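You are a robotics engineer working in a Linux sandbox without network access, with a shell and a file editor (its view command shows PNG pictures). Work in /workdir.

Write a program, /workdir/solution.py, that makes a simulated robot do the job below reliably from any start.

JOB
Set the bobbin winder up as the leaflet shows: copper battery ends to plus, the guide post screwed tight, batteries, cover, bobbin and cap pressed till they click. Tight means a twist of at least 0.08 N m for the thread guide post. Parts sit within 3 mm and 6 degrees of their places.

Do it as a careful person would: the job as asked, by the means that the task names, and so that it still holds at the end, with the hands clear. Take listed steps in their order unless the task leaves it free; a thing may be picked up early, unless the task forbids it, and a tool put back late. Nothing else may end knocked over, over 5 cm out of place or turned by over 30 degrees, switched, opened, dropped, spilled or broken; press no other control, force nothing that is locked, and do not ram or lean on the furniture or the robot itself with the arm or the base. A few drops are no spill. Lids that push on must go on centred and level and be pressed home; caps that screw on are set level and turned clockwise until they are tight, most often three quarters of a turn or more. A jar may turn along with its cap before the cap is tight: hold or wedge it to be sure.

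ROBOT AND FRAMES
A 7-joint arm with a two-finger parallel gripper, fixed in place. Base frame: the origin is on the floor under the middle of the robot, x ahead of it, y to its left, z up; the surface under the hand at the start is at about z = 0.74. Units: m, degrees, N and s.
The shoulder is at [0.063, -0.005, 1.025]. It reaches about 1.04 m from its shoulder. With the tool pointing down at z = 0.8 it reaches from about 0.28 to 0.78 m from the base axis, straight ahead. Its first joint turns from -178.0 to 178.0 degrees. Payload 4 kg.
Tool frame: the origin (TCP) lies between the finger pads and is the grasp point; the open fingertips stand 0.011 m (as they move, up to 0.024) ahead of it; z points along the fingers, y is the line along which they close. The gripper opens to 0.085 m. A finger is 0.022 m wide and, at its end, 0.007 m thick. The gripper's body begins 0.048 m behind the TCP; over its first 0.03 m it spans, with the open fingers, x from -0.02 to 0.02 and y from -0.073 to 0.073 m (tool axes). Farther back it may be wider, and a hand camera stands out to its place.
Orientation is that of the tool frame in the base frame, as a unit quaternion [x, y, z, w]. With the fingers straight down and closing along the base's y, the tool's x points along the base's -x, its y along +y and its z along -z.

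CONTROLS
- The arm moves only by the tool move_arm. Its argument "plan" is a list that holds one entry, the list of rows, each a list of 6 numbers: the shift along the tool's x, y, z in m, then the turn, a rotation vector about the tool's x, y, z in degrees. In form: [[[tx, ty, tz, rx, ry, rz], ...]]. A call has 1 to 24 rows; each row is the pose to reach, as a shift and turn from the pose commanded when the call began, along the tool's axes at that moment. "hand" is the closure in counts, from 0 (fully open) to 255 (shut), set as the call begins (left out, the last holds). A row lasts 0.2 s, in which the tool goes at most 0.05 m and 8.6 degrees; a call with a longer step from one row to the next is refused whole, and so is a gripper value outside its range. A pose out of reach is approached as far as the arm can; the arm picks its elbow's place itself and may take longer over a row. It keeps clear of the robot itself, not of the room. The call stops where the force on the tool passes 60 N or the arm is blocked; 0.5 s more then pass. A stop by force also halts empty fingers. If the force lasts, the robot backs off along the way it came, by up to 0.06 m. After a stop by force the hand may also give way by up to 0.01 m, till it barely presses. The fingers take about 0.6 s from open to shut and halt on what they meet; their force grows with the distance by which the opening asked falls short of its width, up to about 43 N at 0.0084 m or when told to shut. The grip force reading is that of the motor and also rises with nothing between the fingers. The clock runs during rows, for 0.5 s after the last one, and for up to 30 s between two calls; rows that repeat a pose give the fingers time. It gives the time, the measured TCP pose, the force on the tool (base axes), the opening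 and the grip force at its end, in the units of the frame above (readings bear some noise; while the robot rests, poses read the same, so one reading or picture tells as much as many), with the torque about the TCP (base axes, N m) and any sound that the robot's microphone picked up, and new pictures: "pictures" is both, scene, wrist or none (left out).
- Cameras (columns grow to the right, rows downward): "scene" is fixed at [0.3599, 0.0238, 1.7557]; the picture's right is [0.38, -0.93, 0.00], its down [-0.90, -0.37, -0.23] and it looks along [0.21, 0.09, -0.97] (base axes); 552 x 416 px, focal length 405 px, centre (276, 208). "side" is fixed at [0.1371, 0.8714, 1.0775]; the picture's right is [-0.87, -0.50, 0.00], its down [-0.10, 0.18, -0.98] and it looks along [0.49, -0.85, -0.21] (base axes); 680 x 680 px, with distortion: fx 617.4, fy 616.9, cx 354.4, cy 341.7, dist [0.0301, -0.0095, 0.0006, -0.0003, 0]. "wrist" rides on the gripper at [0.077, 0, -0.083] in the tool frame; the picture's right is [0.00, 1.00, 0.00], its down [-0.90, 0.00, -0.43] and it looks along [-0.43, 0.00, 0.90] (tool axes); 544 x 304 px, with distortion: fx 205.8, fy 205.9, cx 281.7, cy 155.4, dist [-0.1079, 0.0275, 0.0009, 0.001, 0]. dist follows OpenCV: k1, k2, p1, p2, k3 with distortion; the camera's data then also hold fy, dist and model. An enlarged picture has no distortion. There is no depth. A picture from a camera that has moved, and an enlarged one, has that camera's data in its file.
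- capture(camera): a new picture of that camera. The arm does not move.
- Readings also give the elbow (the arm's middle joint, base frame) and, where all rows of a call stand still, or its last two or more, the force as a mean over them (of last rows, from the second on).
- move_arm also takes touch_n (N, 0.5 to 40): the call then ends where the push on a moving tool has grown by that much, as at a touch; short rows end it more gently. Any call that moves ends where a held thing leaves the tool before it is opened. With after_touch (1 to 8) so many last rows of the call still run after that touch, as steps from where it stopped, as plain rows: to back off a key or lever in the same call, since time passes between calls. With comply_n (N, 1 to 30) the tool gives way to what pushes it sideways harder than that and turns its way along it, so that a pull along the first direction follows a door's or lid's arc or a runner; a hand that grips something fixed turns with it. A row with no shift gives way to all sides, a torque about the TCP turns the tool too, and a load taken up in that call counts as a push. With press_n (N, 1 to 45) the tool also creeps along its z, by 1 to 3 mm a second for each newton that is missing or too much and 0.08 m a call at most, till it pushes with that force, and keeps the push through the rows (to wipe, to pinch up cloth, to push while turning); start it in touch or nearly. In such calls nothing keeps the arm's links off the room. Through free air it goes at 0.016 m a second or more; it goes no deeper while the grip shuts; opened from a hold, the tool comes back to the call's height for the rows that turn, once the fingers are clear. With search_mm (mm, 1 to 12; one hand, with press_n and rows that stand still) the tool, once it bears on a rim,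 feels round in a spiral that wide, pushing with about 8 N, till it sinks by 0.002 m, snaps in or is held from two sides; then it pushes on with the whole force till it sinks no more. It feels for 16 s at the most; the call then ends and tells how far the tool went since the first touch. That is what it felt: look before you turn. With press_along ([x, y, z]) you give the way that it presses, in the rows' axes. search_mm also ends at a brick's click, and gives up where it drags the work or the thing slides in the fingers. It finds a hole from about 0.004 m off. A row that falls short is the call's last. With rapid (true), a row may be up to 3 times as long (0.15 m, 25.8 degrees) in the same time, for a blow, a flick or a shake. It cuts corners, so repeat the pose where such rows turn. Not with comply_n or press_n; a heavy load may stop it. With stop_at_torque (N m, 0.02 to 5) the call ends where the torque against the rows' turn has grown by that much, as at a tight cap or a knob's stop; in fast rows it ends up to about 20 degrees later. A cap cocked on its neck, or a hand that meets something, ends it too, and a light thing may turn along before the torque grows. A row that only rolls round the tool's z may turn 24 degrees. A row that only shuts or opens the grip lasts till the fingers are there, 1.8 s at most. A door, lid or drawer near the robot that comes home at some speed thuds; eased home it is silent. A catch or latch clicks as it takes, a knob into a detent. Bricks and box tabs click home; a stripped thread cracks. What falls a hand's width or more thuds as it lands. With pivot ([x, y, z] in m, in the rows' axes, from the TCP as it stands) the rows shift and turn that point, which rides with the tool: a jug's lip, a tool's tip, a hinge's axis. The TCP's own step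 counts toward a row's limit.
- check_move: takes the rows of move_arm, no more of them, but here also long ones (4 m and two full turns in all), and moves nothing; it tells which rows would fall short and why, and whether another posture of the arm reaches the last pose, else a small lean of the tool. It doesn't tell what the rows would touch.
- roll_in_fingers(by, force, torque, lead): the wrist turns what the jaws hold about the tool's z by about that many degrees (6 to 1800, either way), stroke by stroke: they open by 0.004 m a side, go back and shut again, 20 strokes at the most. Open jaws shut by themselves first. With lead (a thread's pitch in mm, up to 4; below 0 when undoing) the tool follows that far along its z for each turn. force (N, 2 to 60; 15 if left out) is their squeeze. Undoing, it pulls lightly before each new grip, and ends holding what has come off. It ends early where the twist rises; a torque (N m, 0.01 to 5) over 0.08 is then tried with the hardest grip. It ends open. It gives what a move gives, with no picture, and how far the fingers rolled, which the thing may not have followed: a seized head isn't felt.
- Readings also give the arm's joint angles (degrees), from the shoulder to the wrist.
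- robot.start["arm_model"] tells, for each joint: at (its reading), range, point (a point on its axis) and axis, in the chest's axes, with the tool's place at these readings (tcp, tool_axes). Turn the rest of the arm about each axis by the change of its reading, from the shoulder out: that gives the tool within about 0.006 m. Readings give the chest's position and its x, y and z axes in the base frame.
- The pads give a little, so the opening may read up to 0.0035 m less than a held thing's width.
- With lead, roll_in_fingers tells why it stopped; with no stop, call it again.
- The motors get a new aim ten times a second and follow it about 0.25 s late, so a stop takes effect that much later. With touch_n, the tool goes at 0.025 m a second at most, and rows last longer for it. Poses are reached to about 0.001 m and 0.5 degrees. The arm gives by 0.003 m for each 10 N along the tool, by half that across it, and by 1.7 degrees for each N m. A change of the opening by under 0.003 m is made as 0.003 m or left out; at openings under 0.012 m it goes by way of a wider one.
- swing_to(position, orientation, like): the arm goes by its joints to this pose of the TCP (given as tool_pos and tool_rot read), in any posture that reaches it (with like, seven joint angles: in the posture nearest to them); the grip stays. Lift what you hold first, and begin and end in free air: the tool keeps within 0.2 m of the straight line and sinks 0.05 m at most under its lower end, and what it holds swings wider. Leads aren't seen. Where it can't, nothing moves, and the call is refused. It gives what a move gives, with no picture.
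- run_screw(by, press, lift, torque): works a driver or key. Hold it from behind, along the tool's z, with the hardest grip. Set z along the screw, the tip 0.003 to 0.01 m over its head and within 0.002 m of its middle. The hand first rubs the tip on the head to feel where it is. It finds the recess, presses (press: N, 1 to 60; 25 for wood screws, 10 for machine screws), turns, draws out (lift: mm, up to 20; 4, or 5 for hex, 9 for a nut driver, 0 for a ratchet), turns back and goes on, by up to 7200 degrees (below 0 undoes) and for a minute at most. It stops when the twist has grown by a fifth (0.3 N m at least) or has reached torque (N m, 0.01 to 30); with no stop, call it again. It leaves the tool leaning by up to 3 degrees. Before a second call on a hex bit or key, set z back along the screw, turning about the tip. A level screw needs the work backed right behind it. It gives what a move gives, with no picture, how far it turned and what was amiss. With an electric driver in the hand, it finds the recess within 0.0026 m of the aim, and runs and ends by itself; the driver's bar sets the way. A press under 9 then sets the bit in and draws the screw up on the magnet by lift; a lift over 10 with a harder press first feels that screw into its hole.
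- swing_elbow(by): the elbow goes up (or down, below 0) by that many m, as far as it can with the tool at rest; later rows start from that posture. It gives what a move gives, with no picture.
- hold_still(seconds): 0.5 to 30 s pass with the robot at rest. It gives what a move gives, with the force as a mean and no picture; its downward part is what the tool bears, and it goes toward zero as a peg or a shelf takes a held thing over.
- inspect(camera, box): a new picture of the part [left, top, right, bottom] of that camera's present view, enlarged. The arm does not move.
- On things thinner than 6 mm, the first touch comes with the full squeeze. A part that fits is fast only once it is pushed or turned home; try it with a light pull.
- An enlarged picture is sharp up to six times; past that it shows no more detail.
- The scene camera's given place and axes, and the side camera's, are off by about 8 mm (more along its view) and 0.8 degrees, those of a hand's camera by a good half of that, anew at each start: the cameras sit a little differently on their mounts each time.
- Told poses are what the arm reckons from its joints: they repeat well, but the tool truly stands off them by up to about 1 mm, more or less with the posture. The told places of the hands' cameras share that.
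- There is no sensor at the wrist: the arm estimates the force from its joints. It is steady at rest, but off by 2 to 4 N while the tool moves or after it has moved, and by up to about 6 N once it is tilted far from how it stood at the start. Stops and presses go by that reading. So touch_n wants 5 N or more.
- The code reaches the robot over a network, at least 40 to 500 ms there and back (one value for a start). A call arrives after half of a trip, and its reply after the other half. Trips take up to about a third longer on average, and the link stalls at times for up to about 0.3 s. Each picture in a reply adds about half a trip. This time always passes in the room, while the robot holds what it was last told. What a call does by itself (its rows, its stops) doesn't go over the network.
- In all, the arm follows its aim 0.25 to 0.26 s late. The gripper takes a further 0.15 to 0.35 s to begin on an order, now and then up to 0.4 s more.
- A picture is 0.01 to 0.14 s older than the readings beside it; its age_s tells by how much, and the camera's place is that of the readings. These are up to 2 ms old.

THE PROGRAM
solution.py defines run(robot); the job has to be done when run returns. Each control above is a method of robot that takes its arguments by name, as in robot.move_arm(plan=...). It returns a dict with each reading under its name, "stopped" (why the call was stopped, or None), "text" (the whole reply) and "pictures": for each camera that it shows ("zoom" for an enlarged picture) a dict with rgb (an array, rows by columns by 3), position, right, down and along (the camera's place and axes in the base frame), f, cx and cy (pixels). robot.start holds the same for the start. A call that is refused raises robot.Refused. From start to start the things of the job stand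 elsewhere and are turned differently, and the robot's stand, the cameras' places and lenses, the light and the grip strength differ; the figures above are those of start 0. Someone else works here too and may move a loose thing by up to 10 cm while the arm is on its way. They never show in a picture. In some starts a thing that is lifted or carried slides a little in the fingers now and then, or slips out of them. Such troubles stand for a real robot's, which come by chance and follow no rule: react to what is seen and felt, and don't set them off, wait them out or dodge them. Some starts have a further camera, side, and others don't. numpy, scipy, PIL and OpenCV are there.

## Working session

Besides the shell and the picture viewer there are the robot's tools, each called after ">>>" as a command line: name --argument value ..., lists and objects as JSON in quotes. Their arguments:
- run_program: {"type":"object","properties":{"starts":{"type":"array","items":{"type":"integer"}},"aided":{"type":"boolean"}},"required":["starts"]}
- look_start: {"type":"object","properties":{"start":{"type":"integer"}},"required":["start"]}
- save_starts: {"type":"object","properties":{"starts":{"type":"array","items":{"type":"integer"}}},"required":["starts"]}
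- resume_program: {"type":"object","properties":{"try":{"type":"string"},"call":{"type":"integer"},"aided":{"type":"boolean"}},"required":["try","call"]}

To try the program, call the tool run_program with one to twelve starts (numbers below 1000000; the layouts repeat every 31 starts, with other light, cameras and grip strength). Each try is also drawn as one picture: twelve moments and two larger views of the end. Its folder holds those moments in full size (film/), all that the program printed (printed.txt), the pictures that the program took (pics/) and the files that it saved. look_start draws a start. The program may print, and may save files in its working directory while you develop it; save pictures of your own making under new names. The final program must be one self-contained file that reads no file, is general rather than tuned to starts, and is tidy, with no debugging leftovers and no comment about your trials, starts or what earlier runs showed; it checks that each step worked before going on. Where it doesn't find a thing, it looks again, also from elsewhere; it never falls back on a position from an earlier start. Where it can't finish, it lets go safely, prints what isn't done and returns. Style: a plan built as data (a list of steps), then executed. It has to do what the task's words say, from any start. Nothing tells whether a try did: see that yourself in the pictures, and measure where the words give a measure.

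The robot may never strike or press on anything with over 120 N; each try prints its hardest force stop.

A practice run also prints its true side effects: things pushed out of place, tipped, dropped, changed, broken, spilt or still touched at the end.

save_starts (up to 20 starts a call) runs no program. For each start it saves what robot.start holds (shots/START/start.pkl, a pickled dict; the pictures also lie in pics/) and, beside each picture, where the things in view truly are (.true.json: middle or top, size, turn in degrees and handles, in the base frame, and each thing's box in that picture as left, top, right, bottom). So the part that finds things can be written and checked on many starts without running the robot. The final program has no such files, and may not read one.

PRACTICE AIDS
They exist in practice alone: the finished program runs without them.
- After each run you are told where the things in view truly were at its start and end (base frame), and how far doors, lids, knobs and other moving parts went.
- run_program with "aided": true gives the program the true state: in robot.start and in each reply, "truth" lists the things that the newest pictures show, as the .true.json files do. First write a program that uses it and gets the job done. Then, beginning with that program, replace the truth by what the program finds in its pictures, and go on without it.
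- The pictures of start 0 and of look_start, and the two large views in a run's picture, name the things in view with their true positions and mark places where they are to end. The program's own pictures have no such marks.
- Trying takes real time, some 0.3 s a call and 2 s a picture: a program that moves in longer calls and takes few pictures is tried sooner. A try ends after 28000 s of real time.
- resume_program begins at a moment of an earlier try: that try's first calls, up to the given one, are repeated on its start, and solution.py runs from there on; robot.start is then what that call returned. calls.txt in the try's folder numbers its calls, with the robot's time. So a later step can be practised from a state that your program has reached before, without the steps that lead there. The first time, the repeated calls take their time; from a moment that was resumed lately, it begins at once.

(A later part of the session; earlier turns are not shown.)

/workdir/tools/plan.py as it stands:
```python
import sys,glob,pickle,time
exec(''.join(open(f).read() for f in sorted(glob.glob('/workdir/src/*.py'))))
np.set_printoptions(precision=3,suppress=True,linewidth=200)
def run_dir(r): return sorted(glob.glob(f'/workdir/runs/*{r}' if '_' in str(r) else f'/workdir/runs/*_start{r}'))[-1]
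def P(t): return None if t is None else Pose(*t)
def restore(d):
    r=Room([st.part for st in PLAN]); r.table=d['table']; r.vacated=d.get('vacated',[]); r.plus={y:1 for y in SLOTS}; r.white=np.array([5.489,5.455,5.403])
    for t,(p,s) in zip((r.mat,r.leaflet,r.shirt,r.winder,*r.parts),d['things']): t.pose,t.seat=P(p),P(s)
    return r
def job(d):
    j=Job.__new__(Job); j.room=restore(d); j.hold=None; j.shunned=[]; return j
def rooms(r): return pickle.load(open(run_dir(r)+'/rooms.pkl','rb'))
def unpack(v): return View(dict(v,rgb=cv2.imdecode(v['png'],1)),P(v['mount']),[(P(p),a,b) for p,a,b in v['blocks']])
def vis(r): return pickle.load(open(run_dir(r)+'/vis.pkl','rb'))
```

```bash
cd /workdir; cat src/50_room.py src/60_pilot.py
```

```text
# ---------------------------------------------------------------- what is on the table

SQUARE = (0.02, 0.02, 2e-4, 0.1, 0.1, 20)  # how far a fit may move a part that rests squarely
GREEN = (-1, 1.3, -0.3)  # the mix in which teal stands out from grey and from blue


class Thing:
    """A thing on the table. Its pose is None while unknown; once mounted, `seat` is its pose on the winder."""

    def __init__(self, name):
        self.name, self.kind = name, KINDS[name]
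        self.attempts = 0
        self.dismount()

    @property
    def astray(self):
        """Whether an attempt to mount it has failed, so that it may lie anyhow and on anything."""
        return self.attempts > 1

    @property
    def shape(self):
        return self.kind.shape.lenient if self.astray else self.kind.shape

    def dismount(self):
        self.pose = self.seat = None
        self.fast = False


class Room:
    """The things as last seen: what they stand on, and how near the hand may come."""

    def __init__(self, part_names):
        self.table = 0.74
        self.mat, self.leaflet, self.shirt, self.winder = map(Thing, ("mat", "leaflet", "shirt", "winder"))
        self.parts = [Thing(name) for name in part_names]
        self.vacated = []  # where the batteries lay: their chocks stay there
        self.plus = {}  # for each battery slot, the way along the winder's x to its plus mark
        self.white = np.zeros(3)  # the log colour of the winder's deck

    def known(self):
        """The things whose poses are known; mounted parts go where the winder goes."""
        for part in self.parts:
            if part.seat:
                part.pose = self.winder.pose and self.winder.pose @ part.seat
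        return [t for t in (self.mat, self.leaflet, self.shirt, self.winder, *self.parts) if t.pose is not None]

    def ground(self, points, without=None):
        """The points set down on what is under them: the table, the mat or the winder's deck."""
        heights = np.full(len(points), self.table)
        for base in (self.mat, self.winder):
            if base.pose is not None and base is not without:
                heights[np.all(np.abs(base.pose.inv(points)[:, :2]) < base.shape.high[0, :2], axis=1)] = base.pose.p[2]
        return np.c_[points[:, :2], heights]

    def over_bay(self, points):
        """Which points are over the battery bay or right beside it."""
        return np.all(np.abs(self.winder.pose.inv(points)[:, :2] / MM - BAY) < (40, 34), axis=1)

    def perches(self, points, thing):
        """The spots at the points on which a thing may rest. A part may lie on the bay too, but inside nothing."""
        spots = self.ground(points, without=thing)
        if thing in self.parts:
            bay = spots[self.over_bay(spots)]
            spots = np.vstack([spots, *(bay + height * MM * Z for height in LEDGES)])
            spots = spots[self.elbow_room(spots, (thing,)) > 0]
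        return spots

    def is_taken(self, point, thing):
        """Whether a point lies inside another part of a thing's kind, or too near it for the thing's middle."""
        return any(twin.shape.distances(twin.pose.inv([point])).min() < 0.004
                   for twin in self.known() if twin.kind is thing.kind and twin is not thing)

    def gaps(self, points, without=()):
        """The distances from a cloud of points to the table and to each thing near it."""
        gaps = [points[:, 2].min() - self.table]
        for thing in self.known():
            if thing not in without:
                local = thing.pose.inv(points)
                low, high = thing.shape.bounds
                near = local[np.all((local > low - 0.025) & (local < high + 0.025), axis=1)]
                if len(near):
                    gaps.append(thing.shape.distances(near).min() - thing.kind.berth * MM)
        return np.array(gaps)

    def elbow_room(self, spots, without=()):
        """For each spot on the ground, the distance to the nearest thing that stands on the table or mat."""
        room = np.full(len(spots), 0.2)
        for thing in self.known():
            if thing is not self.mat and thing not in without:
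                room = np.minimum(room, thing.shape.distances(thing.pose.inv(spots + 0.006 * Z)).min(1))
        return room

    def looks(self, thing):
        """The shape that a thing shows; the winder's takes in the parts mounted on it."""
        if thing is not self.winder:
            return thing.shape
        return Shape(*WINDER.pieces, *((part.seat(points), paint, 0) for part in self.parts if part.seat
                                       for points, paint, _ in part.shape.pieces))

    def read_deck(self, views):
        """Find the end of each battery slot that bears the copper plus mark, and note how white shows."""
        def tint(x, y):
            points = self.winder.pose(grid(Pose((x * MM, y * MM, 0)), 0.004, 0.006, 0.002))
            return np.mean([view.tints(points) for view in views], axis=(0, 1))

        self.plus = {y: 1 if (tint(BAY[0] + 8, y) - tint(BAY[0] - 8, y)) @ PAINTS["copper"] > 0 else -1 for y in SLOTS}
        self.white = np.median([tint(x, y) for x, y in BARE], axis=0)

    def vet_cover(self, cover, score, pose, views):
        """A cover has to be teal inside its outline. Its top is smooth, while its hollow side shows edges."""
        inside = grid(pose, 0.028, 0.022, 0.002)
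        if np.median([(view.tints(inside) - self.white) @ GREEN for view in views]) < 0.12:
            return 0.0, pose
        sides = [pose, pose @ Pose(R=turn(X, 180))]
        for (side, other), view in itertools.product((sides, sides[::-1]), views):
            if angle(side.axis, view.camera.p - side.p) < 60:
                face = grid(side.moved(0.012 * side.axis), 0.027, 0.021, MM)
                steps = sum(np.abs(view.tints(face + MM * way) - view.tints(face - MM * way)) for way in side.R.T[:2])
                return score, side if np.percentile(steps, 97) < 0.45 else other
        return score, max(sides, key=lambda side: side.axis @ (cover.pose or pose).axis)

    def sweep(self, thing, views, spots, pitch, on_bay=False):
        """The orientations tried, and for each view how well each of them fits at each spot."""
        ahead = heading(outward(spots.mean(0)) if self.mat.pose is None else self.mat.pose.R[:, 0])
        turns = thing.kind.turns(pitch, ahead, on_bay)
        return turns, [scan(self.looks(thing), turns, spots, view, 0.6 * pitch) for view in views]

    def hypotheses(self, thing, spots, turns, tables):
        """Differing poses on the spots that suit one view or all: the best few, and the best of each tilt."""
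        for scores in tables + [sum(tables)] * (len(tables) > 1):
            rank, taken = scores.max(1), []
            for k in np.argsort(-rank):
                new_tilt = all(abs(turns[k, 2, 2] - R[2, 2]) > 0.01 for R in taken)
                new_turn = all(np.linalg.norm(turns[k] - R) > 0.6 for R in taken) and len(taken) < 4
                if rank[k] >= 0.55 * rank.max() > 0 and (new_tilt or new_turn):
                    taken.append(turns[k])
                    yield self.looks(thing).resting(spots[scores[k].argmax()], turns[k])

    def settled(self, thing, pose, views, reaches):
        """The support and the pose of a thing that is fitted as resting squarely."""
        shape = self.looks(thing)
        pose = fit(shape, pose, views, reaches, SQUARE if thing in self.parts else (0.02, 0.02, 0.003, 0.3, 0.3, 20))
        return support(shape, pose, views), pose

    def propped(self, part, pose, views, reaches, lean):
        """The same for a part that may lean on something, which counts as a little less likely."""
        pose = pose.turned(rotation(lean)).moved(0.7 * part.shape.radius * np.radians(np.linalg.norm(lean)) * Z)
        pose = fit(part.shape, pose, views, reaches, (0.02, 0.02, 0.002 * len(views), 12, 12, 20))
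        points = pose(part.shape.points)
        sunk = self.table - points[:, 2].min()
        if sunk > 0:
            pose = fit(part.shape, pose.moved(sunk * Z), views, reaches[-3:], SQUARE)
        return support(part.shape, pose, views) - 0.08, pose

    def tumbled(self, part, views, middle):
        """The supports and poses of a part that lies anyhow about a point, which counts as less likely still."""
        pitch, turns = part.kind.grain * MM, part.kind.tumbles()
        level = self.ground(grid(Pose(middle), 0.024, 0.024, 0.6 * pitch))
        spots = np.vstack([level + lift * MM * Z for lift in range(-30, 21, 10)])
        spots = spots[spots[:, 2] > self.table - 0.002]
        tables = [scan(part.shape, turns, spots, view, 0.5 * pitch) for view in views]
        for pose in self.hypotheses(part, spots, turns, tables):
            pose = fit(part.shape, pose, views, pitch / MM * np.array([1.3, 0.9, 0.6, 0.4, 0.25, 0.15, 0.08]),
                       (0.02, 0.02, 0.004 * len(views), 15, 15, 20))
            if self.gaps(np.vstack([pose.p, pose(part.shape.points)]), (part,)).min() > -0.005:
                yield support(part.shape, pose, views) - 0.12, pose

    def recognise(self, thing, views, spots, pitch):
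        """The support and the best pose of a thing about the spots. A part's best fits are begun anew from near by."""
        def best(count):
            poses = []
            for _, pose in sorted(found, key=lambda pair: -pair[0]):
                if all(thing.kind.differs(pose, other) for other in poses):
                    poses.append(pose)
            return poses[:count]

        reaches, thorough = pitch / MM * np.array([2, 1.3, 0.7, 0.4, 0.25]), len(views) > 1
        spots = self.perches(spots, thing)
        tried = self.sweep(thing, views, spots, pitch, thing in self.parts and self.over_bay(spots).any())
        found = [self.settled(thing, pose, views, reaches) for pose in self.hypotheses(thing, spots, *tried)]
        if thing.kind.pivot:
            found += [self.settled(thing, pose.turned(turn(Z, 180), pose(thing.kind.pivot * MM * Z)), views, reaches)
                      for pose in best(3)]
        if thing in self.parts:
            level = [X, Y, -X, -Y] * thorough
            found += [self.settled(thing, pose.moved(0.002 * way).turned(turn(Z, swing)), views, reaches)
                      for pose in best(2) for way in level for swing in (-7, 7)]
            found += [self.propped(thing, pose, views, reaches, 9 * way)
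                      for pose in best(1 + 2 * thorough) for way in (0 * Z, *level)]
        if thing.astray:
            found += self.tumbled(thing, views, spots.mean(0))
        score, pose = likeliest(pair for pair in found if not self.is_taken(pair[1].p, thing))
        return self.vet_cover(thing, score, pose, views) if pose and thing.name == "cover" else (score, pose)

    def candidates(self, thing, view, count):
        """The likeliest places of a thing in a wide view, best first."""
        pitch = thing.kind.grain * MM
        spots = self.perches(grid(self.mat.pose, 0.29, 0.46, pitch), thing)
        spots = spots[view.shows(spots) & (self.elbow_room(spots) > 0.004)]
        if self.leaflet.pose is not None:
            behind = self.leaflet.pose.inv(spots)
            spots = spots[(behind[:, 0] < 0) | (np.abs(behind[:, 1]) > LEAFLET.high[0, 1])]
        off_mat = MAT.distances(self.mat.pose.inv(spots))[:, 0]
        _, (scores,) = self.sweep(thing, [view], spots, pitch)
        scores = scores.max(0) * np.interp(off_mat, (0.09, 0.2), (1, 0.6))
        for _ in range(count):
            best = spots[scores.argmax()]
            yield best
            scores[np.linalg.norm(spots - best, axis=1) < max(0.02, 0.7 * thing.shape.radius)] = -1

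    def free_spots(self, part):
        """Three roomy places on the mat, within easy reach, to set a part down."""
        spots = grid(self.mat.pose, 0.095, 0.245, 0.019)
        room = self.elbow_room(spots, (part,))
        for place in self.vacated:
            room = np.minimum(room, np.linalg.norm((spots - place)[:, :2], axis=1) - 0.02)
        reach = np.linalg.norm((spots - SHOULDER)[:, :2], axis=1)
        merit = np.where(room > part.shape.radius + 0.005, np.minimum(room, 0.08) - 0.2 * np.abs(reach - 0.55), -1)
        for _ in range(3):
            if merit.max() > -1:
                best = spots[merit.argmax()]
                yield best
                merit[np.linalg.norm(spots - best, axis=1) < 0.07] = -1


# ---------------------------------------------------------------- getting about and finding things

SURE = 0.65  # the support at which a search ends at once
LIKELY = 0.42  # the support at which a thing counts as found
FAINT = 0.3  # the support under which a thing is not where it ought to be


class Hold:
    """A part between the fingers: its pose in the tool's axes, its width, and the opening that goes round it."""

    def __init__(self, part, pose, width, gape):
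        self.part, self.pose, self.width, self.gape = part, pose, width, gape
        self.seen = None  # the pose as the camera makes it out
        self.clearness = 0.0  # the support for that when the part was taken

    @property
    def openings(self):
        return self.width, self.width + self.part.kind.slack * MM


class Pilot:
    """Moves the hand about clear of everything, and keeps the room's things measured."""

    def __init__(self, robot, part_names):
        self.arm, self.room = Arm(robot), Room(part_names)
        self.scene = View(robot.start["pictures"]["scene"])
        self.hold = None
        self.shunned = []  # tool poses that the hand has failed to get to

    def awkwardness(self, tool, openings, without=(), least=1 * MM):
        """The arm's strain at a pose, plus a price for coming near things; infinite if it cannot be."""
        cost = strain(tool)
        if cost < np.inf:
            gaps = self.room.gaps(tool(np.vstack([hand_points(round(w / MM)) for w in openings])), without)
            cost += 0.4 * np.sum(np.maximum(0, 1 - (gaps - least) / 0.008) ** 2) if gaps.min() > least else np.inf
        return cost + 1.5 * sum(np.linalg.norm(tool.p - pose.p) < 0.08 and np.linalg.norm(tool.R - pose.R) < 0.6
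                                for pose in self.shunned)

    def route(self, start, goal):
        """The lowest and straightest poses from start to goal at which the hand and its load stay clear."""
        cloud, without = hand_points(round(self.arm.width / MM)), ()
        if self.hold:
            cloud, without = np.vstack([cloud, self.hold.pose(self.hold.part.shape.points)]), (self.hold.part,)

        def gap(pose):
            return self.room.gaps(pose(cloud), without).min()

        wanted = min(0.015, gap(start) - MM, gap(goal) - MM)
        for back, level in itertools.product((0, 0.06, 0.13), (0, 0.11, 0.14, 0.17, 0.21, 0.27)):
            stops = [start, *(self.above(pose, level, back) for pose in (start, goal) if level or back), goal]
            poses = [pose for a, b in zip(stops, stops[1:]) for pose in between(a, b, 0.03)]
            if all(strain(pose, allowance=1) < np.inf and gap(pose) > wanted for pose in poses):
                return poses
        raise Balked("no clear route was found", goal)

    def above(self, pose, level, back=0.0):
        """A pose lifted to at least a level over the table, and drawn back toward the robot."""
        return pose.moved(Z * max(0, self.room.table + level - pose.p[2]) - back * outward(pose.p))

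    def rise(self, level):
        """Lift the hand toward a level over the table, as far as the arm can."""
        for back in (0, 0.04, -0.04):
            if self.arm.pose.p[2] < self.room.table + level - 0.01:
                with contextlib.suppress(Balked):
                    self.arm.move(self.above(self.arm.pose, level, back), step=0.015)

    def travel(self, goal):
        """Go to a pose. If there is no route, or the arm winds itself up on it, it is lifted and swung over."""
        arm = self.arm
        with contextlib.suppress(Balked):
            arm.follow(self.route(arm.pose, goal))
            if arm.raise_elbow():
                return
        self.rise(0.22)
        lofts = [self.above(goal, level, back) for level in (0.25, 0.2) for back in (0.1, 0.05, 0, -0.05)]
        loft = min(lofts, key=lambda pose: self.awkwardness(pose, [arm.width], least=0.02))
        if arm.pose.p[2] > self.room.table + 0.18 and strain(loft) < np.inf:
            arm.swing(loft)
        arm.follow(self.route(arm.pose, goal))

    def look(self, point, size, over_winder=False):
        """An enlarged view that knows what stands in its way."""
        view = self.arm.look(point, size)
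        if self.hold and over_winder:
            view.blocks.append((self.arm.pose @ self.hold.pose, *self.hold.part.shape.bounds))
        return view

    def viewpoints(self, target, distance, sides=(0,), shifts=(0,)):
        """The easiest poses, shifted sideways, that show a target; the nearest first, and none if none can be."""
        def cost(poses):
            return sum(self.awkwardness(pose, [self.arm.width], least=0.015) for pose in poses)

        middles = [self.arm.aimed(target, distance, tilt, side) for tilt in range(-6, 48, 8) for side in sides]
        poses = min(([middle.moved(middle.R[:, 1] * shift) for shift in shifts] for middle in middles), key=cost)
        return sorted(poses, key=lambda pose: np.linalg.norm(pose.p - self.arm.pose.p)) if cost(poses) < np.inf else []

    def views_from(self, poses, target, size):
        views = []
        for pose in poses:
            self.travel(pose)
            views.append(self.look(target, size, over_winder=True))
        return views

    def close_views(self, target, size):
        """Two views of a point from side by side."""
        for distance in (0.21, 0.27):
            poses = self.viewpoints(target, distance, (0, 35, -35, 70, -70), (-0.045, 0.045))
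            if poses:
                return self.views_from(poses, target, size)
        raise Trouble("a place could not be looked at from close by")

    def vantages(self, places=((-0.02, 0, 0.46), (0, 0.2, 0.36), (0, -0.2, 0.36), (0.14, 0, 0.47), (-0.12, 0, 0.38))):
        """High poses that show the mat, its ends, and what is behind and before it, from (x, y, distance)."""
        mat = self.room.mat.pose
        for x, y, distance in places:
            target = mat([x, y, 0])
            side = np.clip(wrap(heading(mat.R[:, 0]) - heading(outward(target))), -40, 40)
            yield from self.viewpoints(target, distance, [side])

    def find_mat(self):
        """Look first where the scene camera looks, then to either side of that."""
        arm, room = self.arm, self.room
        hint = self.scene.on_level(self.scene.centre, room.table)
        self.rise(0.36)
        for swing in (0, 35, -35, 70, -70):
            target = SHOULDER * (1, 1, 0) + 0.6 * turn(Z, swing) @ outward(hint) + room.table * Z
            if not arm.swing(arm.aimed(target, 0.48, 14)):
                continue
            score, pose = room.recognise(room.mat, [arm.look()], grid(Pose(target), 0.25, 0.25, 0.012), 0.012)
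            if score > LIKELY:
                room.mat.pose = pose if pose.R[:, 0] @ outward(pose.p) > 0 else pose.turned(turn(Z, 180))
                return
        raise Trouble("the mat was not found")

    def map_surroundings(self):
        """Measure the mat, the leaflet behind it and the shirt beside it."""
        room = self.room
        for vantage in self.vantages(((0.1, 0, 0.47), (0.18, 0.1, 0.42), (0.18, -0.1, 0.42))):
            self.travel(vantage)
            wide = self.arm.look()
            mat = room.mat.pose = fit(MAT, Pose((*room.mat.pose.p[:2], room.table + 0.009), room.mat.pose.R), [wide],
                                      (20, 12, 6, 3), give=(0.05, 0.05, 1e-4, 0.01, 0.01, 10))
            spots = room.ground(grid(mat, 0.4, 0.6, 0.02))
            _, (scores,) = room.sweep(room.shirt, [wide], spots, 0.02)
            room.shirt.pose = Pose(spots[scores.argmax()]) if scores.max() > 0.4 else room.shirt.pose
            behind = grid(mat.moved(0.2 * mat.R[:, 0]), 0.1, 0.25, 0.008)
            score, pose = room.recognise(room.leaflet, [wide], behind, 0.008)
            if score > LIKELY:
                room.leaflet.pose = pose
                return

    def touch_deck(self):
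        """The height of the winder's deck, felt with the shut fingertips on a bare part of it."""
        arm, deck = self.arm, self.room.winder.pose
        tools = [tool for spot in BARE for tool in pokes(deck(np.r_[spot, 5] * MM))]
        tool = min(tools, key=lambda pose: self.awkwardness(pose, [0]))
        arm.jaws(0)
        self.travel(tool.moved(0.04 * Z))
        arm.move(tool.moved(0.018 * Z))
        touched = arm.feel(tool.moved(-0.028 * Z), 6)
        height = arm.pose(hand_points(0))[:, 2].min()
        arm.move(tool.moved(0.06 * Z))
        arm.jaws(WIDE_OPEN)
        if not touched:
            raise Trouble("the winder's deck was not felt")
        return height

    def calibrate(self):
        """Find how the hand camera sits on its mount, and the table's height, by viewing and touching the winder."""
        arm, room, winder = self.arm, self.room, self.room.winder
        middle = winder.pose.p
        views = self.views_from(self.viewpoints(middle, 0.4), middle, 0.2)
        views += self.views_from(self.viewpoints(middle, 0.25, shifts=(-0.11, 0.11)), middle, 0.2)
        for side in (80, -80):
            poses = self.viewpoints(middle, 0.22, [side]) or self.viewpoints(middle, 0.27, [side / 2])
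            views += self.views_from(poses, middle, 0.2)
        winder.pose = fit(WINDER, winder.pose, views, (22, 16, 11, 7, 4, 2, 1), (0.02, 0.02, 3e-4, 0.1, 0.1, 10),
                          mount=True)
        if support(WINDER, winder.pose, views) < SURE:
            raise Trouble("the views of the winder do not agree")
        lookout, deck = arm.pose, self.touch_deck()
        winder.pose = fit(WINDER, winder.pose, views, (1, 3, 2, 1, 0.6), (0.02, 0.02, 1e-5, 0.02, 0.02, 10),
                          anchor=Pose((*winder.pose.p[:2], deck), turn(Z, heading(winder.pose.R[:, 0]))), mount=True)
        arm.mount = views[0].mount
        room.read_deck(views)
        self.travel(lookout)
        if not self.confirm(winder, middle, 0.2):
            raise Trouble("the winder has moved while it was measured")
        foot = deck + WINDER.bounds[0][2]
        room.table = min(foot, foot - 0.009, key=lambda level: abs(level - room.table))

    def seek(self, thing, not_at=()):
        """Search the table for a thing, from one vantage after another."""
        def is_new(point):
            return all(np.linalg.norm((point - place)[:2]) > 0.02 for place in not_at)

        thing.pose, pitch, best = None, thing.kind.grain * MM / 3, (LIKELY, None)
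        for vantage in self.vantages():
            self.travel(vantage)
            for spot in self.room.candidates(thing, self.arm.look(), 6):
                if is_new(spot) and best[0] < SURE:
                    view = self.arm.look(spot, 2.2 * thing.shape.radius + 0.02)
                    found = self.room.recognise(thing, [view], grid(Pose(spot), 9 * pitch, 9 * pitch, pitch), pitch)
                    best = found if found[0] > best[0] and is_new(found[1].p) else best
            if best[0] >= SURE:
                break
        thing.pose = best[1]
        if not thing.pose:
            raise Trouble(f"the {thing.name} was not found")

    def locate(self, thing):
        """Measure a thing from close by, in the middle of the views; search for it if it is not where it was seen."""
        pitch, not_at = thing.kind.grain * MM / 3, []
        for _ in range(5):
            if thing.pose is None:
                self.seek(thing, not_at[1:])
            place = thing.pose.p
            views = self.close_views(place, 2 * thing.shape.radius + 0.035)
            score, thing.pose = self.room.recognise(thing, views, grid(Pose(place), 0.022, 0.022, pitch), pitch)
            if score < LIKELY:
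                thing.pose = None
                not_at.append(place)
            elif np.linalg.norm((thing.pose.p - place)[:2]) < 0.012:
                return
        raise Trouble(f"the {thing.name} was not found")

    def confirm(self, thing, point, size):
        """Check in one view that a thing is still in its place, and touch its pose up. Tells whether it is."""
        shape, view = self.room.looks(thing), self.look(point, size, over_winder=True)
        pose = fit(shape, thing.pose, [view], (4, 2.5, 1.5, 0.8, 0.5), give=(0.01, 0.01, 1e-4, 0.02, 0.02, 5))
        if support(shape, pose, [view]) < (FAINT if thing.astray else LIKELY):
            return False
        thing.pose = pose
        return True

    def survey(self):
        """Find everything before anything is touched. A part that is missed is sought again at its step."""
        self.room.winder.pose = None
        self.find_mat()
        self.map_surroundings()
        self.seek(self.room.winder)
        self.calibrate()
        self.map_surroundings()
        for part in sorted(self.room.parts, key=lambda part: -part.shape.radius):
            with contextlib.suppress(Trouble):
                self.seek(part)
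```

```bash
cd /workdir; cat src/70_job.py
```

```text
# ---------------------------------------------------------------- handling the parts

@dataclass(frozen=True)
class Step:
    """One step of the leaflet; lengths are in mm.

    seat: the part's middle on the winder. clear: how far over its seat it is free of the winder.
    enters: how near to its seat it sinks once it has entered rightly. home: how near it has to be seen in the end.
    finish: click, screw or rest. shows: the support that tells the part from its empty seat.
    """
    words: str
    part: str
    seat: tuple
    clear: float
    enters: float
    home: float
    finish: str
    shows: float = 0.4

    @property
    def slants(self):
        """The slants of the fingers to the part's axis that suit the seat, in groups from the best on."""
        if self.finish == "screw":
            return [0], [0, 4], [0, 4, 8]
        return [range(60, 121, 5) if self.part == "battery" else range(0, 21, 5)]


PLAN = [
    Step("press the first battery in, copper end to plus", "battery", (BAY[0], SLOTS[0], 11.5), 13, 8, 2.5, "click"),
    Step("press the second battery in, copper end to plus", "battery", (BAY[0], SLOTS[1], 11.5), 13, 8, 2.5, "click"),
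    Step("press the cover on", "cover", (*BAY, 12), 19, 9, 3.5, "click"),
    Step("screw the guide post tight", "post", (*STUD, 19), 10, 6.3, 1.4, "screw"),
    Step("press the bobbin on its spindle", "bobbin", (*SPINDLE, 13.3), 13, 6, 3.5, "click", shows=0.3),
    Step("put the spool on its pin", "spool", (*PIN, 21), 55, 8, 4.5, "rest", shows=0.25),
    Step("press the cap on", "cap", (*PIN, 50), 13, 7, 3.5, "click", shows=0.6),
]
TIGHT = 0.12  # N m: half as much again as the job asks
LEAD, THREAD = 1.3, 1080  # the post's thread: its pitch in mm and its length in degrees
HOVER = 0.05  # m over a grasp
NUDGE = 0.035  # m by which a wedged part is pushed
# Ever more cramped ways to grasp: (spare opening in mm, shifts along the pads' width in mm, surcharge).
LEEWAYS = (11, (0,), 0), (5, (0,), 1), (4, (-9, -5, 5, 9), 2)


class Job(Pilot):
    """Carries out steps: takes a part, turns it the right way up if need be, mounts it and checks it."""

    def open_above(self, tool, opening, part):
        """Whether the hand can come down to a pose from straight above."""
        cloud = tool(hand_points(round(opening / MM)))
        return (strain(tool.moved(0.08 * Z), allowance=1) < np.inf
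                and all(self.room.gaps(cloud + share * HOVER * Z, (part,)).min() > 0 for share in (0.5, 1)))

    def easiest(self, options, openings, part, limit=np.inf):
        """Of (price, tool pose, anything) options, the least awkward one, as (cost, tool pose, anything)."""
        best = (limit, None, None)
        for floor, price, tool, extra in sorted(((o[0] + strain(o[1]), *o) for o in options), key=lambda o: o[0]):
            if floor >= best[0]:
                break
            cost = price + self.awkwardness(tool, openings, (part,))
            if cost < best[0] and self.open_above(tool, max(openings), part):
                best = (cost, tool, extra)
        return best

    def placing(self, hold, targets):
        """The easiest way to bring a held part to one of the targets: (cost, tool pose, the part's pose)."""
        poses = [target @ spin for target in targets for spin in hold.part.kind.spins()]
        return self.easiest([(0, pose @ hold.pose.inv, pose) for pose in poses], hold.openings, hold.part)

    def grasping(self, part, targets, slants):
        """The easiest grasp with which a part can also be brought to one of the targets: (tool pose, hold)."""
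        kind, best = part.kind, (np.inf, None)
        level = part.pose @ Pose(R=turn(Z, heading(part.pose.R.T @ Z) * kind.is_round))
        grasps = [(grip, grasp) for grip in kind.grips for grasp in grip.tools(slants)]
        for (spare, sides, surcharge), (grip, grasp) in itertools.product(LEEWAYS, grasps):
            price, width, options = surcharge + 0.5 * kind.grips.index(grip), grip.width * MM, []
            if price >= best[0]:
                continue
            for pose in (level @ spin for spin in kind.spins()):
                tool = pose @ grasp
                cant = tool.R[2, 1]
                up, overlap = Z - cant * tool.R[:, 1], -grip.bite * tool.axis[2] + 7 * abs(tool.R[2, 0])
                options += [(price + 0.12 * (lift + abs(side)) + cant ** 2,
                             tool.moved((lift * up + side * tool.R[:, 0]) * MM), pose)
                            for lift in np.arange(0, overlap - 1.5, 2) for side in sides if tool.axis[2] < 0]
            cost, tool, pose = self.easiest(options, (width, width + spare * MM), part, best[0])
            if tool:
                hold = Hold(part, tool.inv @ pose, width, width + spare * MM)
                best = min(best, (cost + self.placing(hold, targets)[0], (tool, hold)), key=lambda pair: pair[0])
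        return best[1]

    def spots(self, part, tilt, headings, height):
        """Poses on free places of the mat. At a heading of nil, the part's top tilts toward the robot."""
        return [part.shape.resting(spot + height * MM * Z, turn(Z, heading(-outward(spot)) + swing) @ R)
                for spot in self.room.free_spots(part) for swing in headings for R in part.kind.tipped(tilt)]

    def spots_as_it_lies(self, part):
        """Poses on free places of the mat in which a part is the same way up as now."""
        return [part.shape.resting(spot + 0.004 * Z, turn(Z, swing) @ part.pose.R)
                for spot in self.room.free_spots(part) for swing in (-50, 0, 50)]

    def descend(self, tool, part):
        """Lower the hand to a part, the last of the way by feel."""
        self.arm.move(tool.moved(0.02 * Z))
        if self.arm.feel(tool, 8, step=0.003):
            raise Balked(f"the fingers met something on the way to the {part.name}", tool)

    def pick(self, tool, hold):
        """Take a part, and note how it sits in the fingers."""
        arm, part = self.arm, hold.part
        arm.jaws(hold.gape)
        self.travel(tool.moved(HOVER * Z))
        part.pose = tool @ hold.pose
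        if not self.confirm(part, part.pose.p, 2 * part.shape.radius + 0.02):
            raise Trouble(f"the {part.name} is no longer where it was")
        tool = part.pose @ hold.pose.inv
        self.descend(tool, part)
        arm.jaws(0)
        if abs(arm.width - hold.width) > 0.003:
            arm.jaws(max(hold.gape, arm.width + 0.005))
            raise Trouble(f"the {part.name} was not gripped as planned")
        taken = arm.pose.inv @ part.pose
        across = taken.R[:, np.abs(taken.R[1]).argmax()]
        hold.pose = Pose(taken.p * (1, 0, 1), align(across * np.sign(across[1]), Y) @ taken.R)
        hold.clearness, hold.seen = self.see_held(hold, hold.pose, [(2, 1.2, 0.7, 0.4)], sideways=0.004)
        self.hold = hold
        if part.name == "battery":
            self.room.vacated.append(part.pose.p)
        arm.move(tool.moved(HOVER * Z), step=0.015)

    def see_held(self, hold, guess, searches, sideways=2e-5, swivels=(0.3,)):
        """The support for the held part, and its pose in the tool's axes as the camera sees it.

        It may have sunk between the pads, moved level by about `sideways` and swivelled by about one of `swivels`.
        One view tells a swivel poorly, so that has to fit clearly better to be believed.
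        """
        tool, shape = self.arm.pose, hold.part.kind.shape.lenient
        view = self.arm.look(tool(guess.p), 2 * shape.radius + 0.012)
        level = unit(np.cross(tool.R[:, 1], Z))
        frame = np.c_[level, tool.R[:, 1], np.cross(level, tool.R[:, 1])]
        found = []
        for reaches, swivel in itertools.product(searches, swivels):
            pose = fit(shape, tool @ guess, [view], reaches, (sideways, 3e-4, 0.004, 0.3, swivel, 0.3), frame)
            found.append((support(shape, pose, [view]) - 0.08 * (swivel > 1), tool.inv @ pose))
        return likeliest(found)

    def check_hold(self):
        """Follow a part that has slid in the fingers."""
        hold = self.hold
        score, seen = self.see_held(hold, hold.seen, ((1.2, 0.7, 0.4), (6, 4, 2, 1.2, 0.7, 0.4)), swivels=(0.3, 8))
        if score < 0.45 * hold.clearness:
            raise Trouble(f"the {hold.part.name} has shifted in the fingers")
        if np.linalg.norm(seen.p - hold.seen.p) > 0.6 * MM or np.linalg.norm(turn_of(seen.R @ hold.seen.R.T)) > 2:
            hold.pose, hold.seen = seen @ hold.seen.inv @ hold.pose, seen

    def let_go(self):
        """Open the fingers a little and lift them off."""
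        arm, hold, self.hold = self.arm, self.hold, None
        arm.jaws(max(hold.width, arm.width) + hold.part.kind.slack * MM)
        hold.part.pose = arm.pose @ hold.pose
        arm.move(arm.pose.moved(HOVER * Z), step=0.012)

    def stopping(self, hold, targets):
        """The easiest way to bring a held part to one of the targets, or else to as little over one as can be."""
        for height in (0, 0.003, 0.008, 0.016, 0.03):
            found = self.placing(hold, [target.moved(height * Z) for target in targets])
            if found[1]:
                break
        return found

    def set_down(self, targets, checked=True):
        """Set the held part down on one of the targets."""
        _, tool, target = self.stopping(self.hold, targets)
        if tool is None:
            raise Trouble(f"there is no room to set the {self.hold.part.name} down")
        self.travel(tool.moved(0.035 * Z))
        if checked:
            self.check_hold()
            tool = target @ self.hold.pose.inv
            self.arm.move(tool.moved(0.01 * Z))
        self.arm.feel(tool.moved(-0.008 * Z), 6, step=0.0012)
        self.let_go()

    def seat_of(self, step):
        """A step's seat in the winder's axes; a battery's copper end goes to the plus mark."""
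        R = turn(Y, 90 * self.room.plus[step.seat[1]]) if step.part == "battery" else None
        return Pose(np.array(step.seat) * MM, R)

    def way_for(self, step, part):
        """A grasp that suits the seat, or else one to set the part down in a better way: (grasp, where to)."""
        seats = [self.room.winder.pose @ self.seat_of(step)]
        ways = [(seats, slants) for slants in step.slants]
        ways += [(self.spots(part, *stopover), range(0, 141, 5)) for stopover in part.kind.stopovers]
        for targets, slants in ways + [(self.spots_as_it_lies(part), range(0, 181, 10))]:
            grasp = self.grasping(part, targets, slants)
            if grasp:
                return grasp, None if targets is seats else targets
        return None, None

    def nudges(self, part):
        """The ways to push a part with the shut fingertips, as (cost, tool pose, push); more room costs less."""
        points = part.pose(part.shape.points)
        foot = np.r_[part.pose.p[:2], points[:, 2].min()]
        for R in (turn(Z, a) for a in range(0, 360, 15)):
            way = R[:, 0]
            gaps = [self.room.gaps(points + k / 4 * NUDGE * way + 0.003 * Z, (part,)) for k in (1, 2, 3, 4)]
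            if min(map(min, gaps)) > -0.002:
                crowding, rear = np.maximum(0, 1 - gaps[-1] / 0.025).sum(), ((points - foot) @ way).min()
                for offset in itertools.product((rear - 0.011, rear - 0.016), (-0.005, 0, 0.005), (0.005, 0.009)):
                    push = (NUDGE + rear - offset[0] - 0.008) * way
                    for tool in pokes(foot + R @ offset):
                        cost = self.awkwardness(tool, [0])
                        if cost < np.inf and self.open_above(tool, 0, None):
                            yield 3 * crowding + cost + self.awkwardness(tool.moved(push), [0], (part,)), tool, push

    def nudge(self, part):
        """Push a part that cannot be grasped toward more room."""
        arm = self.arm
        cost, tool, push = min(self.nudges(part), key=lambda option: option[0], default=(np.inf, None, None))
        if cost == np.inf:
            raise Trouble(f"the {part.name} cannot be reached")
        arm.jaws(0)
        self.travel(tool.moved(HOVER * Z))
        self.descend(tool, part)
        arm.feel(tool.moved(push), 8)
        part.pose = part.pose.moved(arm.pose.p - tool.p)
        arm.move(arm.pose.moved(HOVER * Z), step=0.012)

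    def fetch(self, step, part):
        """Get the part into the fingers in a way that suits its seat, by way of the mat if need be."""
        for _ in range(4):
            self.locate(part)
            grasp, stopover = self.way_for(step, part)
            if not grasp:
                self.nudge(part)
                continue
            self.pick(*grasp)
            if not stopover:
                return
            self.set_down(stopover)
        raise Trouble(f"the {part.name} could not be brought to lie the right way")

    def line_up(self, step):
        """Bring the held part over its seat and measure both there. Gives the part's pose once it is home."""
        winder = self.room.winder
        for _ in range(3):
            _, tool, target = self.placing(self.hold, [winder.pose @ self.seat_of(step)])
            if tool is None:
                raise Trouble(f"the {step.part} cannot be brought to its seat as it is held")
            seat = winder.pose.inv @ target
            self.travel(tool.moved((step.clear + 25) * MM * Z))
            self.check_hold()
            if self.confirm(winder, (target.p + winder.pose.p) / 2, 0.13):
                return winder.pose @ seat
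            self.locate(winder)
        raise Trouble("the winder was not found under the hand")

    def enter(self, step, home):
        """Lower the part till it rests. If it stops too high and has not slid, it is on a rim: try round about."""
        arm, hold = self.arm, self.hold

        def height():
            return (arm.pose(hold.pose.p) - home.p)[2] / MM

        ring = [turn(Z, a) @ X * r * MM for r in (1.3, 2.6) for a in (0, 180, 60, 240, 120, 300)]
        arm.move((home @ hold.pose.inv).moved((step.clear + 12) * MM * Z))
        for shift in [np.zeros(3), *ring]:
            aim = (home @ hold.pose.inv).moved(shift)
            arm.move(aim.moved((step.clear + 4) * MM * Z))
            if not arm.feel(aim.moved(-0.008 * Z), 6, step=0.0015):
                raise Trouble(f"the {step.part} met no seat")
            if height() > step.enters:
                self.check_hold()
            if height() < step.enters:
                return
            arm.move(arm.pose.moved((step.clear + 6 - min(height(), step.clear)) * MM * Z))
        raise Trouble(f"the {step.part} would not enter its seat")

    def press(self, forces):
        """Press straight down, harder each time, till something clicks. Tells whether it has."""
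        clicks = self.arm.clicks
        for force in forces:
            self.arm.feel(self.arm.pose.moved(-(12 + 0.35 * force) * MM * Z), force, step=MM)
            if self.arm.clicks > clicks:
                return True
        return False

    def screw(self, part, ahead):
        """Turn the post clockwise, in strokes as long as there is room for. Tells whether it has come tight.

        For that it has to bind twice running, and not far short of the `ahead` degrees that it had yet to go.
        """
        arm, begin = self.arm, self.arm.pose
        longest = 140 if angle(begin.axis, -Z) < 2.5 else 30
        stroke, binds = 30, 0
        while stroke < longest and self.awkwardness(begin @ Pose(R=turn(Z, stroke + 10)), [0.033], (part,)) < np.inf:
            stroke += 10
        for turned in range(0, THREAD + 700, stroke):
            binds = binds + 1 if arm.twist(stroke, force=25, torque=TIGHT, lead=LEAD) else 0
            arm.move(Pose((*begin.p[:2], arm.pose.p[2]), begin.R))
            if binds == 2:
                return turned > ahead - 360
        return False

    def unscrew(self, part):
        """Turn the post all the way back in short strokes, take hold of it and lift it off its stud."""
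        arm, begin = self.arm, self.arm.pose
        for _ in range(0, THREAD + 150, 30):
            arm.twist(-30, force=40, lead=-LEAD)
            arm.move(begin)
        arm.jaws(0)
        pose = (self.room.winder.pose @ part.seat).moved(THREAD / 360 * LEAD * MM * Z)
        width = part.kind.grips[0].width * MM
        self.hold = Hold(part, arm.pose.inv @ pose, width, width)
        part.dismount()
        arm.move(begin.moved(0.02 * Z), step=0.004)

    def put_in(self, step, part):
        """Bring the held part into its seat, make it fast and let go. One that slips there may have dropped in."""
        home, clicks = self.line_up(step), self.arm.clicks
        tight = False
        with contextlib.suppress(Slipped):
            self.enter(step, home)
            part.seat = self.seat_of(step)
            if step.finish == "screw":
                tight = self.screw(part, THREAD)
            elif step.finish == "click" and self.arm.clicks == clicks:
                self.press((14, 24, 34))
        part.seat = self.seat_of(step)
        part.fast = {"rest": True, "screw": tight, "click": self.arm.clicks > clicks}[step.finish]
        self.let_go()

    def height_over_seat(self, step, part):
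        """How far a mounted part stands over its seat, seen from two sides; None if it is not there."""
        winder, whole = self.room.winder, self.room.looks(self.room.winder)
        views = self.close_views(winder.pose(part.seat.p), 0.11)
        winder.pose = fit(whole, winder.pose, views, (5, 3, 1.5, 0.8, 0.5), (0.01, 0.01, 0.002, 1, 1, 5))
        if support(whole, winder.pose, views) < FAINT:
            winder.pose = None
            raise Trouble("the winder is no longer where it was")
        shape = Shape(*part.shape.pieces, backdrop="white" if part.name == "spool" else "ground")
        pose = fit(shape, winder.pose @ part.seat, views, (4, 2.5, 1.5, 0.8, 0.5), (0.001, 0.001, 0.005, 1, 1, 1))
        return (winder.pose.inv(pose.p) - part.seat.p)[2] if support(shape, pose, views) > step.shows else None

    def finish_again(self, step, part, height):
        """Go back to a part that is in its seat but not home: turn it further, or press on it with shut fingers."""
        screwed = step.finish == "screw"
        pose = (self.room.winder.pose @ part.seat).moved(max(0, height) * Z)
        top = pose.p + ((part.shape.points @ pose.R[2]).max() + fingertip(0)) * Z
        grip = part.kind.grips[0]
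        tools = [pose @ spin @ grasp for spin in part.kind.spins() for grasp in grip.tools(step.slants[-1])]
        opening = (grip.width + 11) * MM if screwed else 0
        options = [(angle(tool.axis, -Z) / 5, tool if screwed else Pose(top, tool.R), None) for tool in tools]
        _, tool, _ = self.easiest(options, [opening], part)
        if tool is None:
            raise Trouble(f"the {part.name} cannot be reached on its seat")
        self.arm.jaws(opening)
        self.travel(tool.moved(0.035 * Z))
        self.arm.move(tool.moved(0.015 * Z))
        self.arm.feel(tool, 6)
        done = self.screw(part, height / (LEAD * MM) * 360) if screwed else self.press((25, 33, 40))
        if screwed and not done:
            self.unscrew(part)
            raise Trouble(f"the {part.name} would not run on its thread, and was taken off again")
        self.arm.move(self.arm.pose.moved(HOVER * Z), step=0.012)
        return done

    def mount(self, step, part):
        """One attempt at a step, up to the check that it has worked."""
        part.attempts += 1
        if self.room.winder.pose is None:
            self.locate(self.room.winder)
        if not part.seat:
            self.fetch(step, part)
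            self.put_in(step, part)
        for tries_left in (2, 1, 0):
            height = self.height_over_seat(step, part)
            if height is None:
                part.dismount()
                raise Trouble(f"the {part.name} is not on its seat")
            if height < step.home * MM and part.fast:
                return
            if height < step.home * MM and step.finish == "click" and not tries_left:
                print(f"{step.words}: no click was heard, but it is down and gives no further under a hard press")
                return
            if tries_left:
                part.fast = self.finish_again(step, part, height) or part.fast
        raise Trouble(f"the {part.name} would not go home")

    def recover(self):
        """Get the hand up and empty; what it still holds goes onto the mat, or back to where it was taken."""
        hold = self.hold
        if hold and self.arm.width < hold.width - 0.004:
            hold.part.pose = self.hold = None
        elif hold and hold.part.seat:
            self.let_go()
        self.rise(0.13)
        if self.hold:
            targets = [pose for stopover in hold.part.kind.stopovers[:2] for pose in self.spots(hold.part, *stopover)]
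            self.set_down([pose for pose in (*targets, hold.part.pose) if pose], checked=False)

    def persist(self, words, action, *arguments, tries=8):
        """Do something, starting afresh after each trouble. Tells whether it was done."""
        for _ in range(tries):
            try:
                self.recover()
                action(*arguments)
                return True
            except (Trouble, self.arm.robot.Refused, ValueError, cv2.error) as trouble:
                print(f"{words}: {trouble}")
                if isinstance(trouble, Balked):
                    self.shunned.append(trouble.goal)
        return False

    def retire(self):
        """End with the hand empty and high. What cannot be set down elsewhere is lowered till it rests where it is."""
        if not self.persist("take the hand away", self.rise, 0.3, tries=4):
            with contextlib.suppress(Trouble, self.arm.robot.Refused):
                if self.hold:
                    self.arm.feel(self.arm.pose.moved((self.room.table - self.arm.pose.p[2]) * Z), 6)
                    self.let_go()
                self.rise(0.3)


def run(robot):
    job = Job(robot, [step.part for step in PLAN])
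    done = 0
    if job.persist("look the table over", job.survey, tries=3):
        for step, part in zip(PLAN, job.room.parts):
            if not job.persist(step.words, job.mount, step, part):
                break
            done += 1
    job.retire()
    print("Not done: " + "; ".join(step.words for step in PLAN[done:]) if PLAN[done:] else "All steps are done.")
```

```bash
cd /workdir; cat /tmp/u.py | head -80; cat tools/labb.py; sleep 200; cat /tmp/lb.txt
```

```text
exec(open('/workdir/tools/plan.py').read())
C=[]
for f in sorted(glob.glob('/workdir/runs/0[3-5]*/vis.pkl')):
    for d in pickle.load(open(f,'rb')):
        if d['name']=='cover' and d['truth'] and d['got'][0]>.42 and 'mount' in d['views'][0] and np.linalg.norm(d['truth'][0]['centre']-d['got'][1][0])<.006: C.append((f.split('/')[-2],d))
rows=[]
for run,d in C:
    pose=P(d['got'][1]); tt=d['truth'][0]['tilt']
    if abs(tt-90)<20: continue
    if abs(angle(pose.axis,Z)-tt)>40: pose=pose@Pose(R=turn(X,180))
    st=[]
    for v in map(unpack,d['views']):
        for hollow,side in enumerate([pose,pose@Pose(R=turn(X,180))]):
            if angle(side.axis,v.camera.p-side.p)<60:
                face=grid(side.moved(0.012*side.axis),0.027,0.021,MM)
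                steps=sum(np.abs(v.tints(face+MM*w)-v.tints(face-MM*w)) for w in side.R.T[:2])
                ring=np.vstack([side(np.c_[np.linspace(-28,28,29),np.full(29,s*y),np.full(29,12)]*MM) for s in(-1,1) for y in (0,)])
                # rim against what lies just inside it, on the side nearest the camera
                out=[]
                for ax,h,l in ((0,33.7,22),(1,27.3,28)):
                    for s in (-1,1):
                        t=np.linspace(-l,l,21); prof=[]
                        for u in np.arange(h-7,h-0.9,0.75):
                            p=np.zeros((21,3)); p[:,ax]=s*u; p[:,1-ax]=t; p[:,2]=12; prof.append(np.median(v.tints(side(p*MM)).mean(1)))
                        prof=np.array(prof); out.append(max(prof[i+2:i+5].max()-prof[i] for i in range(len(prof)-2)))
                st.append((hollow,np.percentile(steps,97),max(out)))
    if st: rows.append((run,d['call'],tt,np.array(st)))
for h in (0,1):
    R=[r for r in rows if r[3][0,0]==h]; print('hollow' if h else 'top',len(R))
    for name,f in (('first',lambda a:a[0,1]),('max',lambda a:a[:,1].max()),('min',lambda a:a[:,1].min()),('rim',lambda a:a[:,2].mean())):
        x=np.sort([f(r[3]) for r in R]); print('  ',name,(x[:8] if h else x[-8:]).round(2),np.median(x).round(2))
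# offline benchmark on the fall lab's cases
exec(open('/workdir/tools/plan.py').read())
import multiprocessing as mp, os
cv2.setNumThreads(1)
def cases():
    return [(f.split('/')[-2],d) for f in sorted(glob.glob('/workdir/runs/*/lab.pkl')) for d in pickle.load(open(f,'rb')) if 'views' in d]
def terr(d,p):
    if p is None: return 99
    t=d['truth']; tilt=angle(p.axis,Z)
    return 0 if d['name']=='battery' else min(abs(tilt-t['tilt']),abs(180-tilt-t['tilt']) if d['name'] in('spool','bobbin') else 999)
def one(c):
    run,d=c; r=restore(d['room']); r.white=d['white']; th=r.parts[d['index']]; th.pose=None; th.attempts=ATT; c0=np.array(d['truth']['centre']); pitch=th.kind.grain*MM/3
    cand=list(r.candidates(th,unpack(d['wide']),6)); rank=next((i for i,s in enumerate(cand) if np.linalg.norm((s-c0)[:2])<0.025),-1)
    t0=time.process_time()
    s1,p1=r.recognise(th,[unpack(d['far'])],grid(Pose(d['place']),9*pitch,9*pitch,pitch),pitch); th.pose=p1
    t1=time.process_time()
    s2,p2=r.recognise(th,[unpack(v) for v in d['views']],grid(Pose(d['place']),.022,.022,pitch),pitch)
    e=lambda p: np.full(3,99.) if p is None else (p.p-c0)*1000
    return run,d['call'],d['name'],d['truth']['tilt'],rank,s1,e(p1),s2,e(p2),terr(d,p2),t1-t0,time.process_time()-t1
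if __name__=='__main__':
    ATT=int(sys.argv[1]); C=[c for c in cases() if len(sys.argv)<3 or c[1]['name'] in sys.argv[2:] or c[0][:3] in sys.argv[2:]]
    with mp.Pool(2) as p: R=p.map(one,C,chunksize=2)
    for r in R:
        if r[4] not in (0,1) or r[5]<.5 or np.abs(r[6][:2]).max()>10 or r[7]<0.55 or np.abs(r[8]).max()>3 or r[9]>5: print(*r[:5],f"| {r[5]:.2f}",r[6].round(0),f"| {r[7]:.2f}",r[8].round(1),round(r[9]))
    for n in sorted({r[2] for r in R}):
        s=np.array([[r[5],r[7],r[10],r[11]] for r in R if r[2]==n]); print(n,len(s),np.percentile(s[:,0],[0,10,50]).round(2),np.percentile(s[:,1],[0,10,50]).round(2),'cpu',s[:,2:].mean(0).round(1))
```

```bash
cd /workdir; sed -i 's/np.percentile(steps, 97) < 0.45/np.percentile(steps, 97) < 0.37/' src/50_room.py; while pgrep -f labb.py >/dev/null; do sleep 10; done; cat /tmp/lb.txt
```

```text
Still running in the background as job /tmp/bash_jobs.1000/566b667c51b6 (pid 12756).
```

```bash
cd /workdir; ps aux | grep -E "labb" | head; cat /tmp/lb.txt; grep -n "percentile(steps" src/50_room.py
```

```text
agent    12901  0.0  0.0   4320  2652 ?        S    14:49   0:00 grep -E labb
053_start0 535 cover 36 2 | 0.84 [-1. -0.  3.] | 0.64 [ 0.  -0.7  1.6] 2
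053_start0 880 bobbin 0 -1 | 0.89 [-0. -0. -2.] | 0.82 [ 0.1 -0.1  0.4] 0
053_start1 674 bobbin 180 -1 | 0.62 [ -6.  -4. -31.] | 0.76 [0.2 0.2 1. ] 0
053_start2 71 battery 76 -1 | 0.29 [-11.  13.   1.] | 0.83 [-0.4 -0.8  0.5] 0
053_start2 242 cover 16 0 | 0.68 [-17.  -2. -19.] | 0.58 [ 0.2 -0.2  2.1] 0
053_start2 366 cover 21 0 | 0.78 [ 1. -1.  5.] | 0.67 [1.  0.2 3.9] 6
053_start2 506 bobbin 0 3 | 0.86 [-0.  1. -0.] | 0.89 [0.  0.2 0.6] 0
053_start2 753 cap 0 3 | 0.93 [ 1. -0.  3.] | 0.84 [ 0.4 -0.3  1.5] 0
053_start3 321 post 90 2 | 0.84 [ 0. -0.  0.] | 0.79 [-0.  -0.6  0.4] 0
053_start3 551 bobbin 0 0 | 0.47 [-14.  -5. -30.] | 0.36 [-1.  -2.5  0.8] 23
054_start4 163 battery 44 2 | 0.94 [ 1. -0.  0.] | 0.88 [1.4 0.  0.1] 0
054_start4 389 cover 45 0 | 0.80 [ 2. -0.  4.] | 0.49 [-0.9 -0.  -3.7] 4
054_start4 701 bobbin 90 2 | 0.79 [ 1. -1.  1.] | 0.79 [ 1.8 -1.1  0.2] 0
054_start5 676 bobbin 0 3 | 0.77 [-0.  0. -1.] | 0.88 [-0.   0.4 -0.2] 0
054_start6 304 cover 49 2 | 0.55 [3. 3. 1.] | 0.66 [1.2 1.  1. ] 83
054_start6 415 cover 46 2 | 0.81 [0. 0. 0.] | 0.64 [ 0.9  0.2 -0.1] 1
054_start6 718 bobbin 0 5 | 0.98 [-0.  1. -1.] | 0.89 [0.3 0.7 0. ] 0
054_start6 745 bobbin 0 -1 | 0.96 [ 0.  1. -1.] | 0.88 [ 0.2  0.4 -0.7] 0
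054_start7 399 cover 146 0 | 0.77 [-2.  0.  4.] | 0.79 [-0.6  0.4  2. ] 112
054_start7 529 post 180 -1 | 0.79 [-1. -0.  0.] | 0.71 [-0.4 -0.4 -0. ] 0
054_start7 685 bobbin 0 -1 | 0.99 [-0. -1. -1.] | 0.86 [-0.5 -0.6 -0.1] 0
054_start7 712 bobbin 0 5 | 0.99 [-0. -0. -1.] | 0.90 [-0.   0.2 -0.1] 0
054_start8 629 post 0 3 | 0.79 [-1.  0.  1.] | 0.70 [-0.6 -0.1  0.1] 0
054_start8 765 bobbin 90 4 | 0.63 [-2. -0.  1.] | 0.69 [-0.   0.5  0.8] 0
054_start9 490 cover 157 0 | 0.69 [ 1.  2. -3.] | 0.60 [-0.   0.4  0.2] 5
054_start9 607 post 0 2 | 0.85 [ 1.  1. -0.] | 0.75 [ 0.6  0.6 -0.4] 0
054_start9 636 post 0 2 | 0.71 [ 0.  0. -0.] | 0.73 [-0.1  0.2 -0.4] 0
battery 33 [0.29 0.71 0.83] [0.69 0.76 0.83] cpu [1.1 3.9]
bobbin 17 [0.47 0.62 0.86] [0.36 0.73 0.88] cpu [1.3 5. ]
cap 24 [0.78 0.83 0.94] [0.77 0.78 0.87] cpu [1.5 5.6]
cover 31 [0.55 0.69 0.77] [0.49 0.64 0.76] cpu [ 4.5 10.8]
post 25 [0.59 0.64 0.79] [0.68 0.71 0.79] cpu [2.2 8.2]
spool 26 [0.72 0.74 0.81] [0.69 0.72 0.86] cpu [1.7 5.4]
121:                return score, side if np.percentile(steps, 97) < 0.37 else other
```

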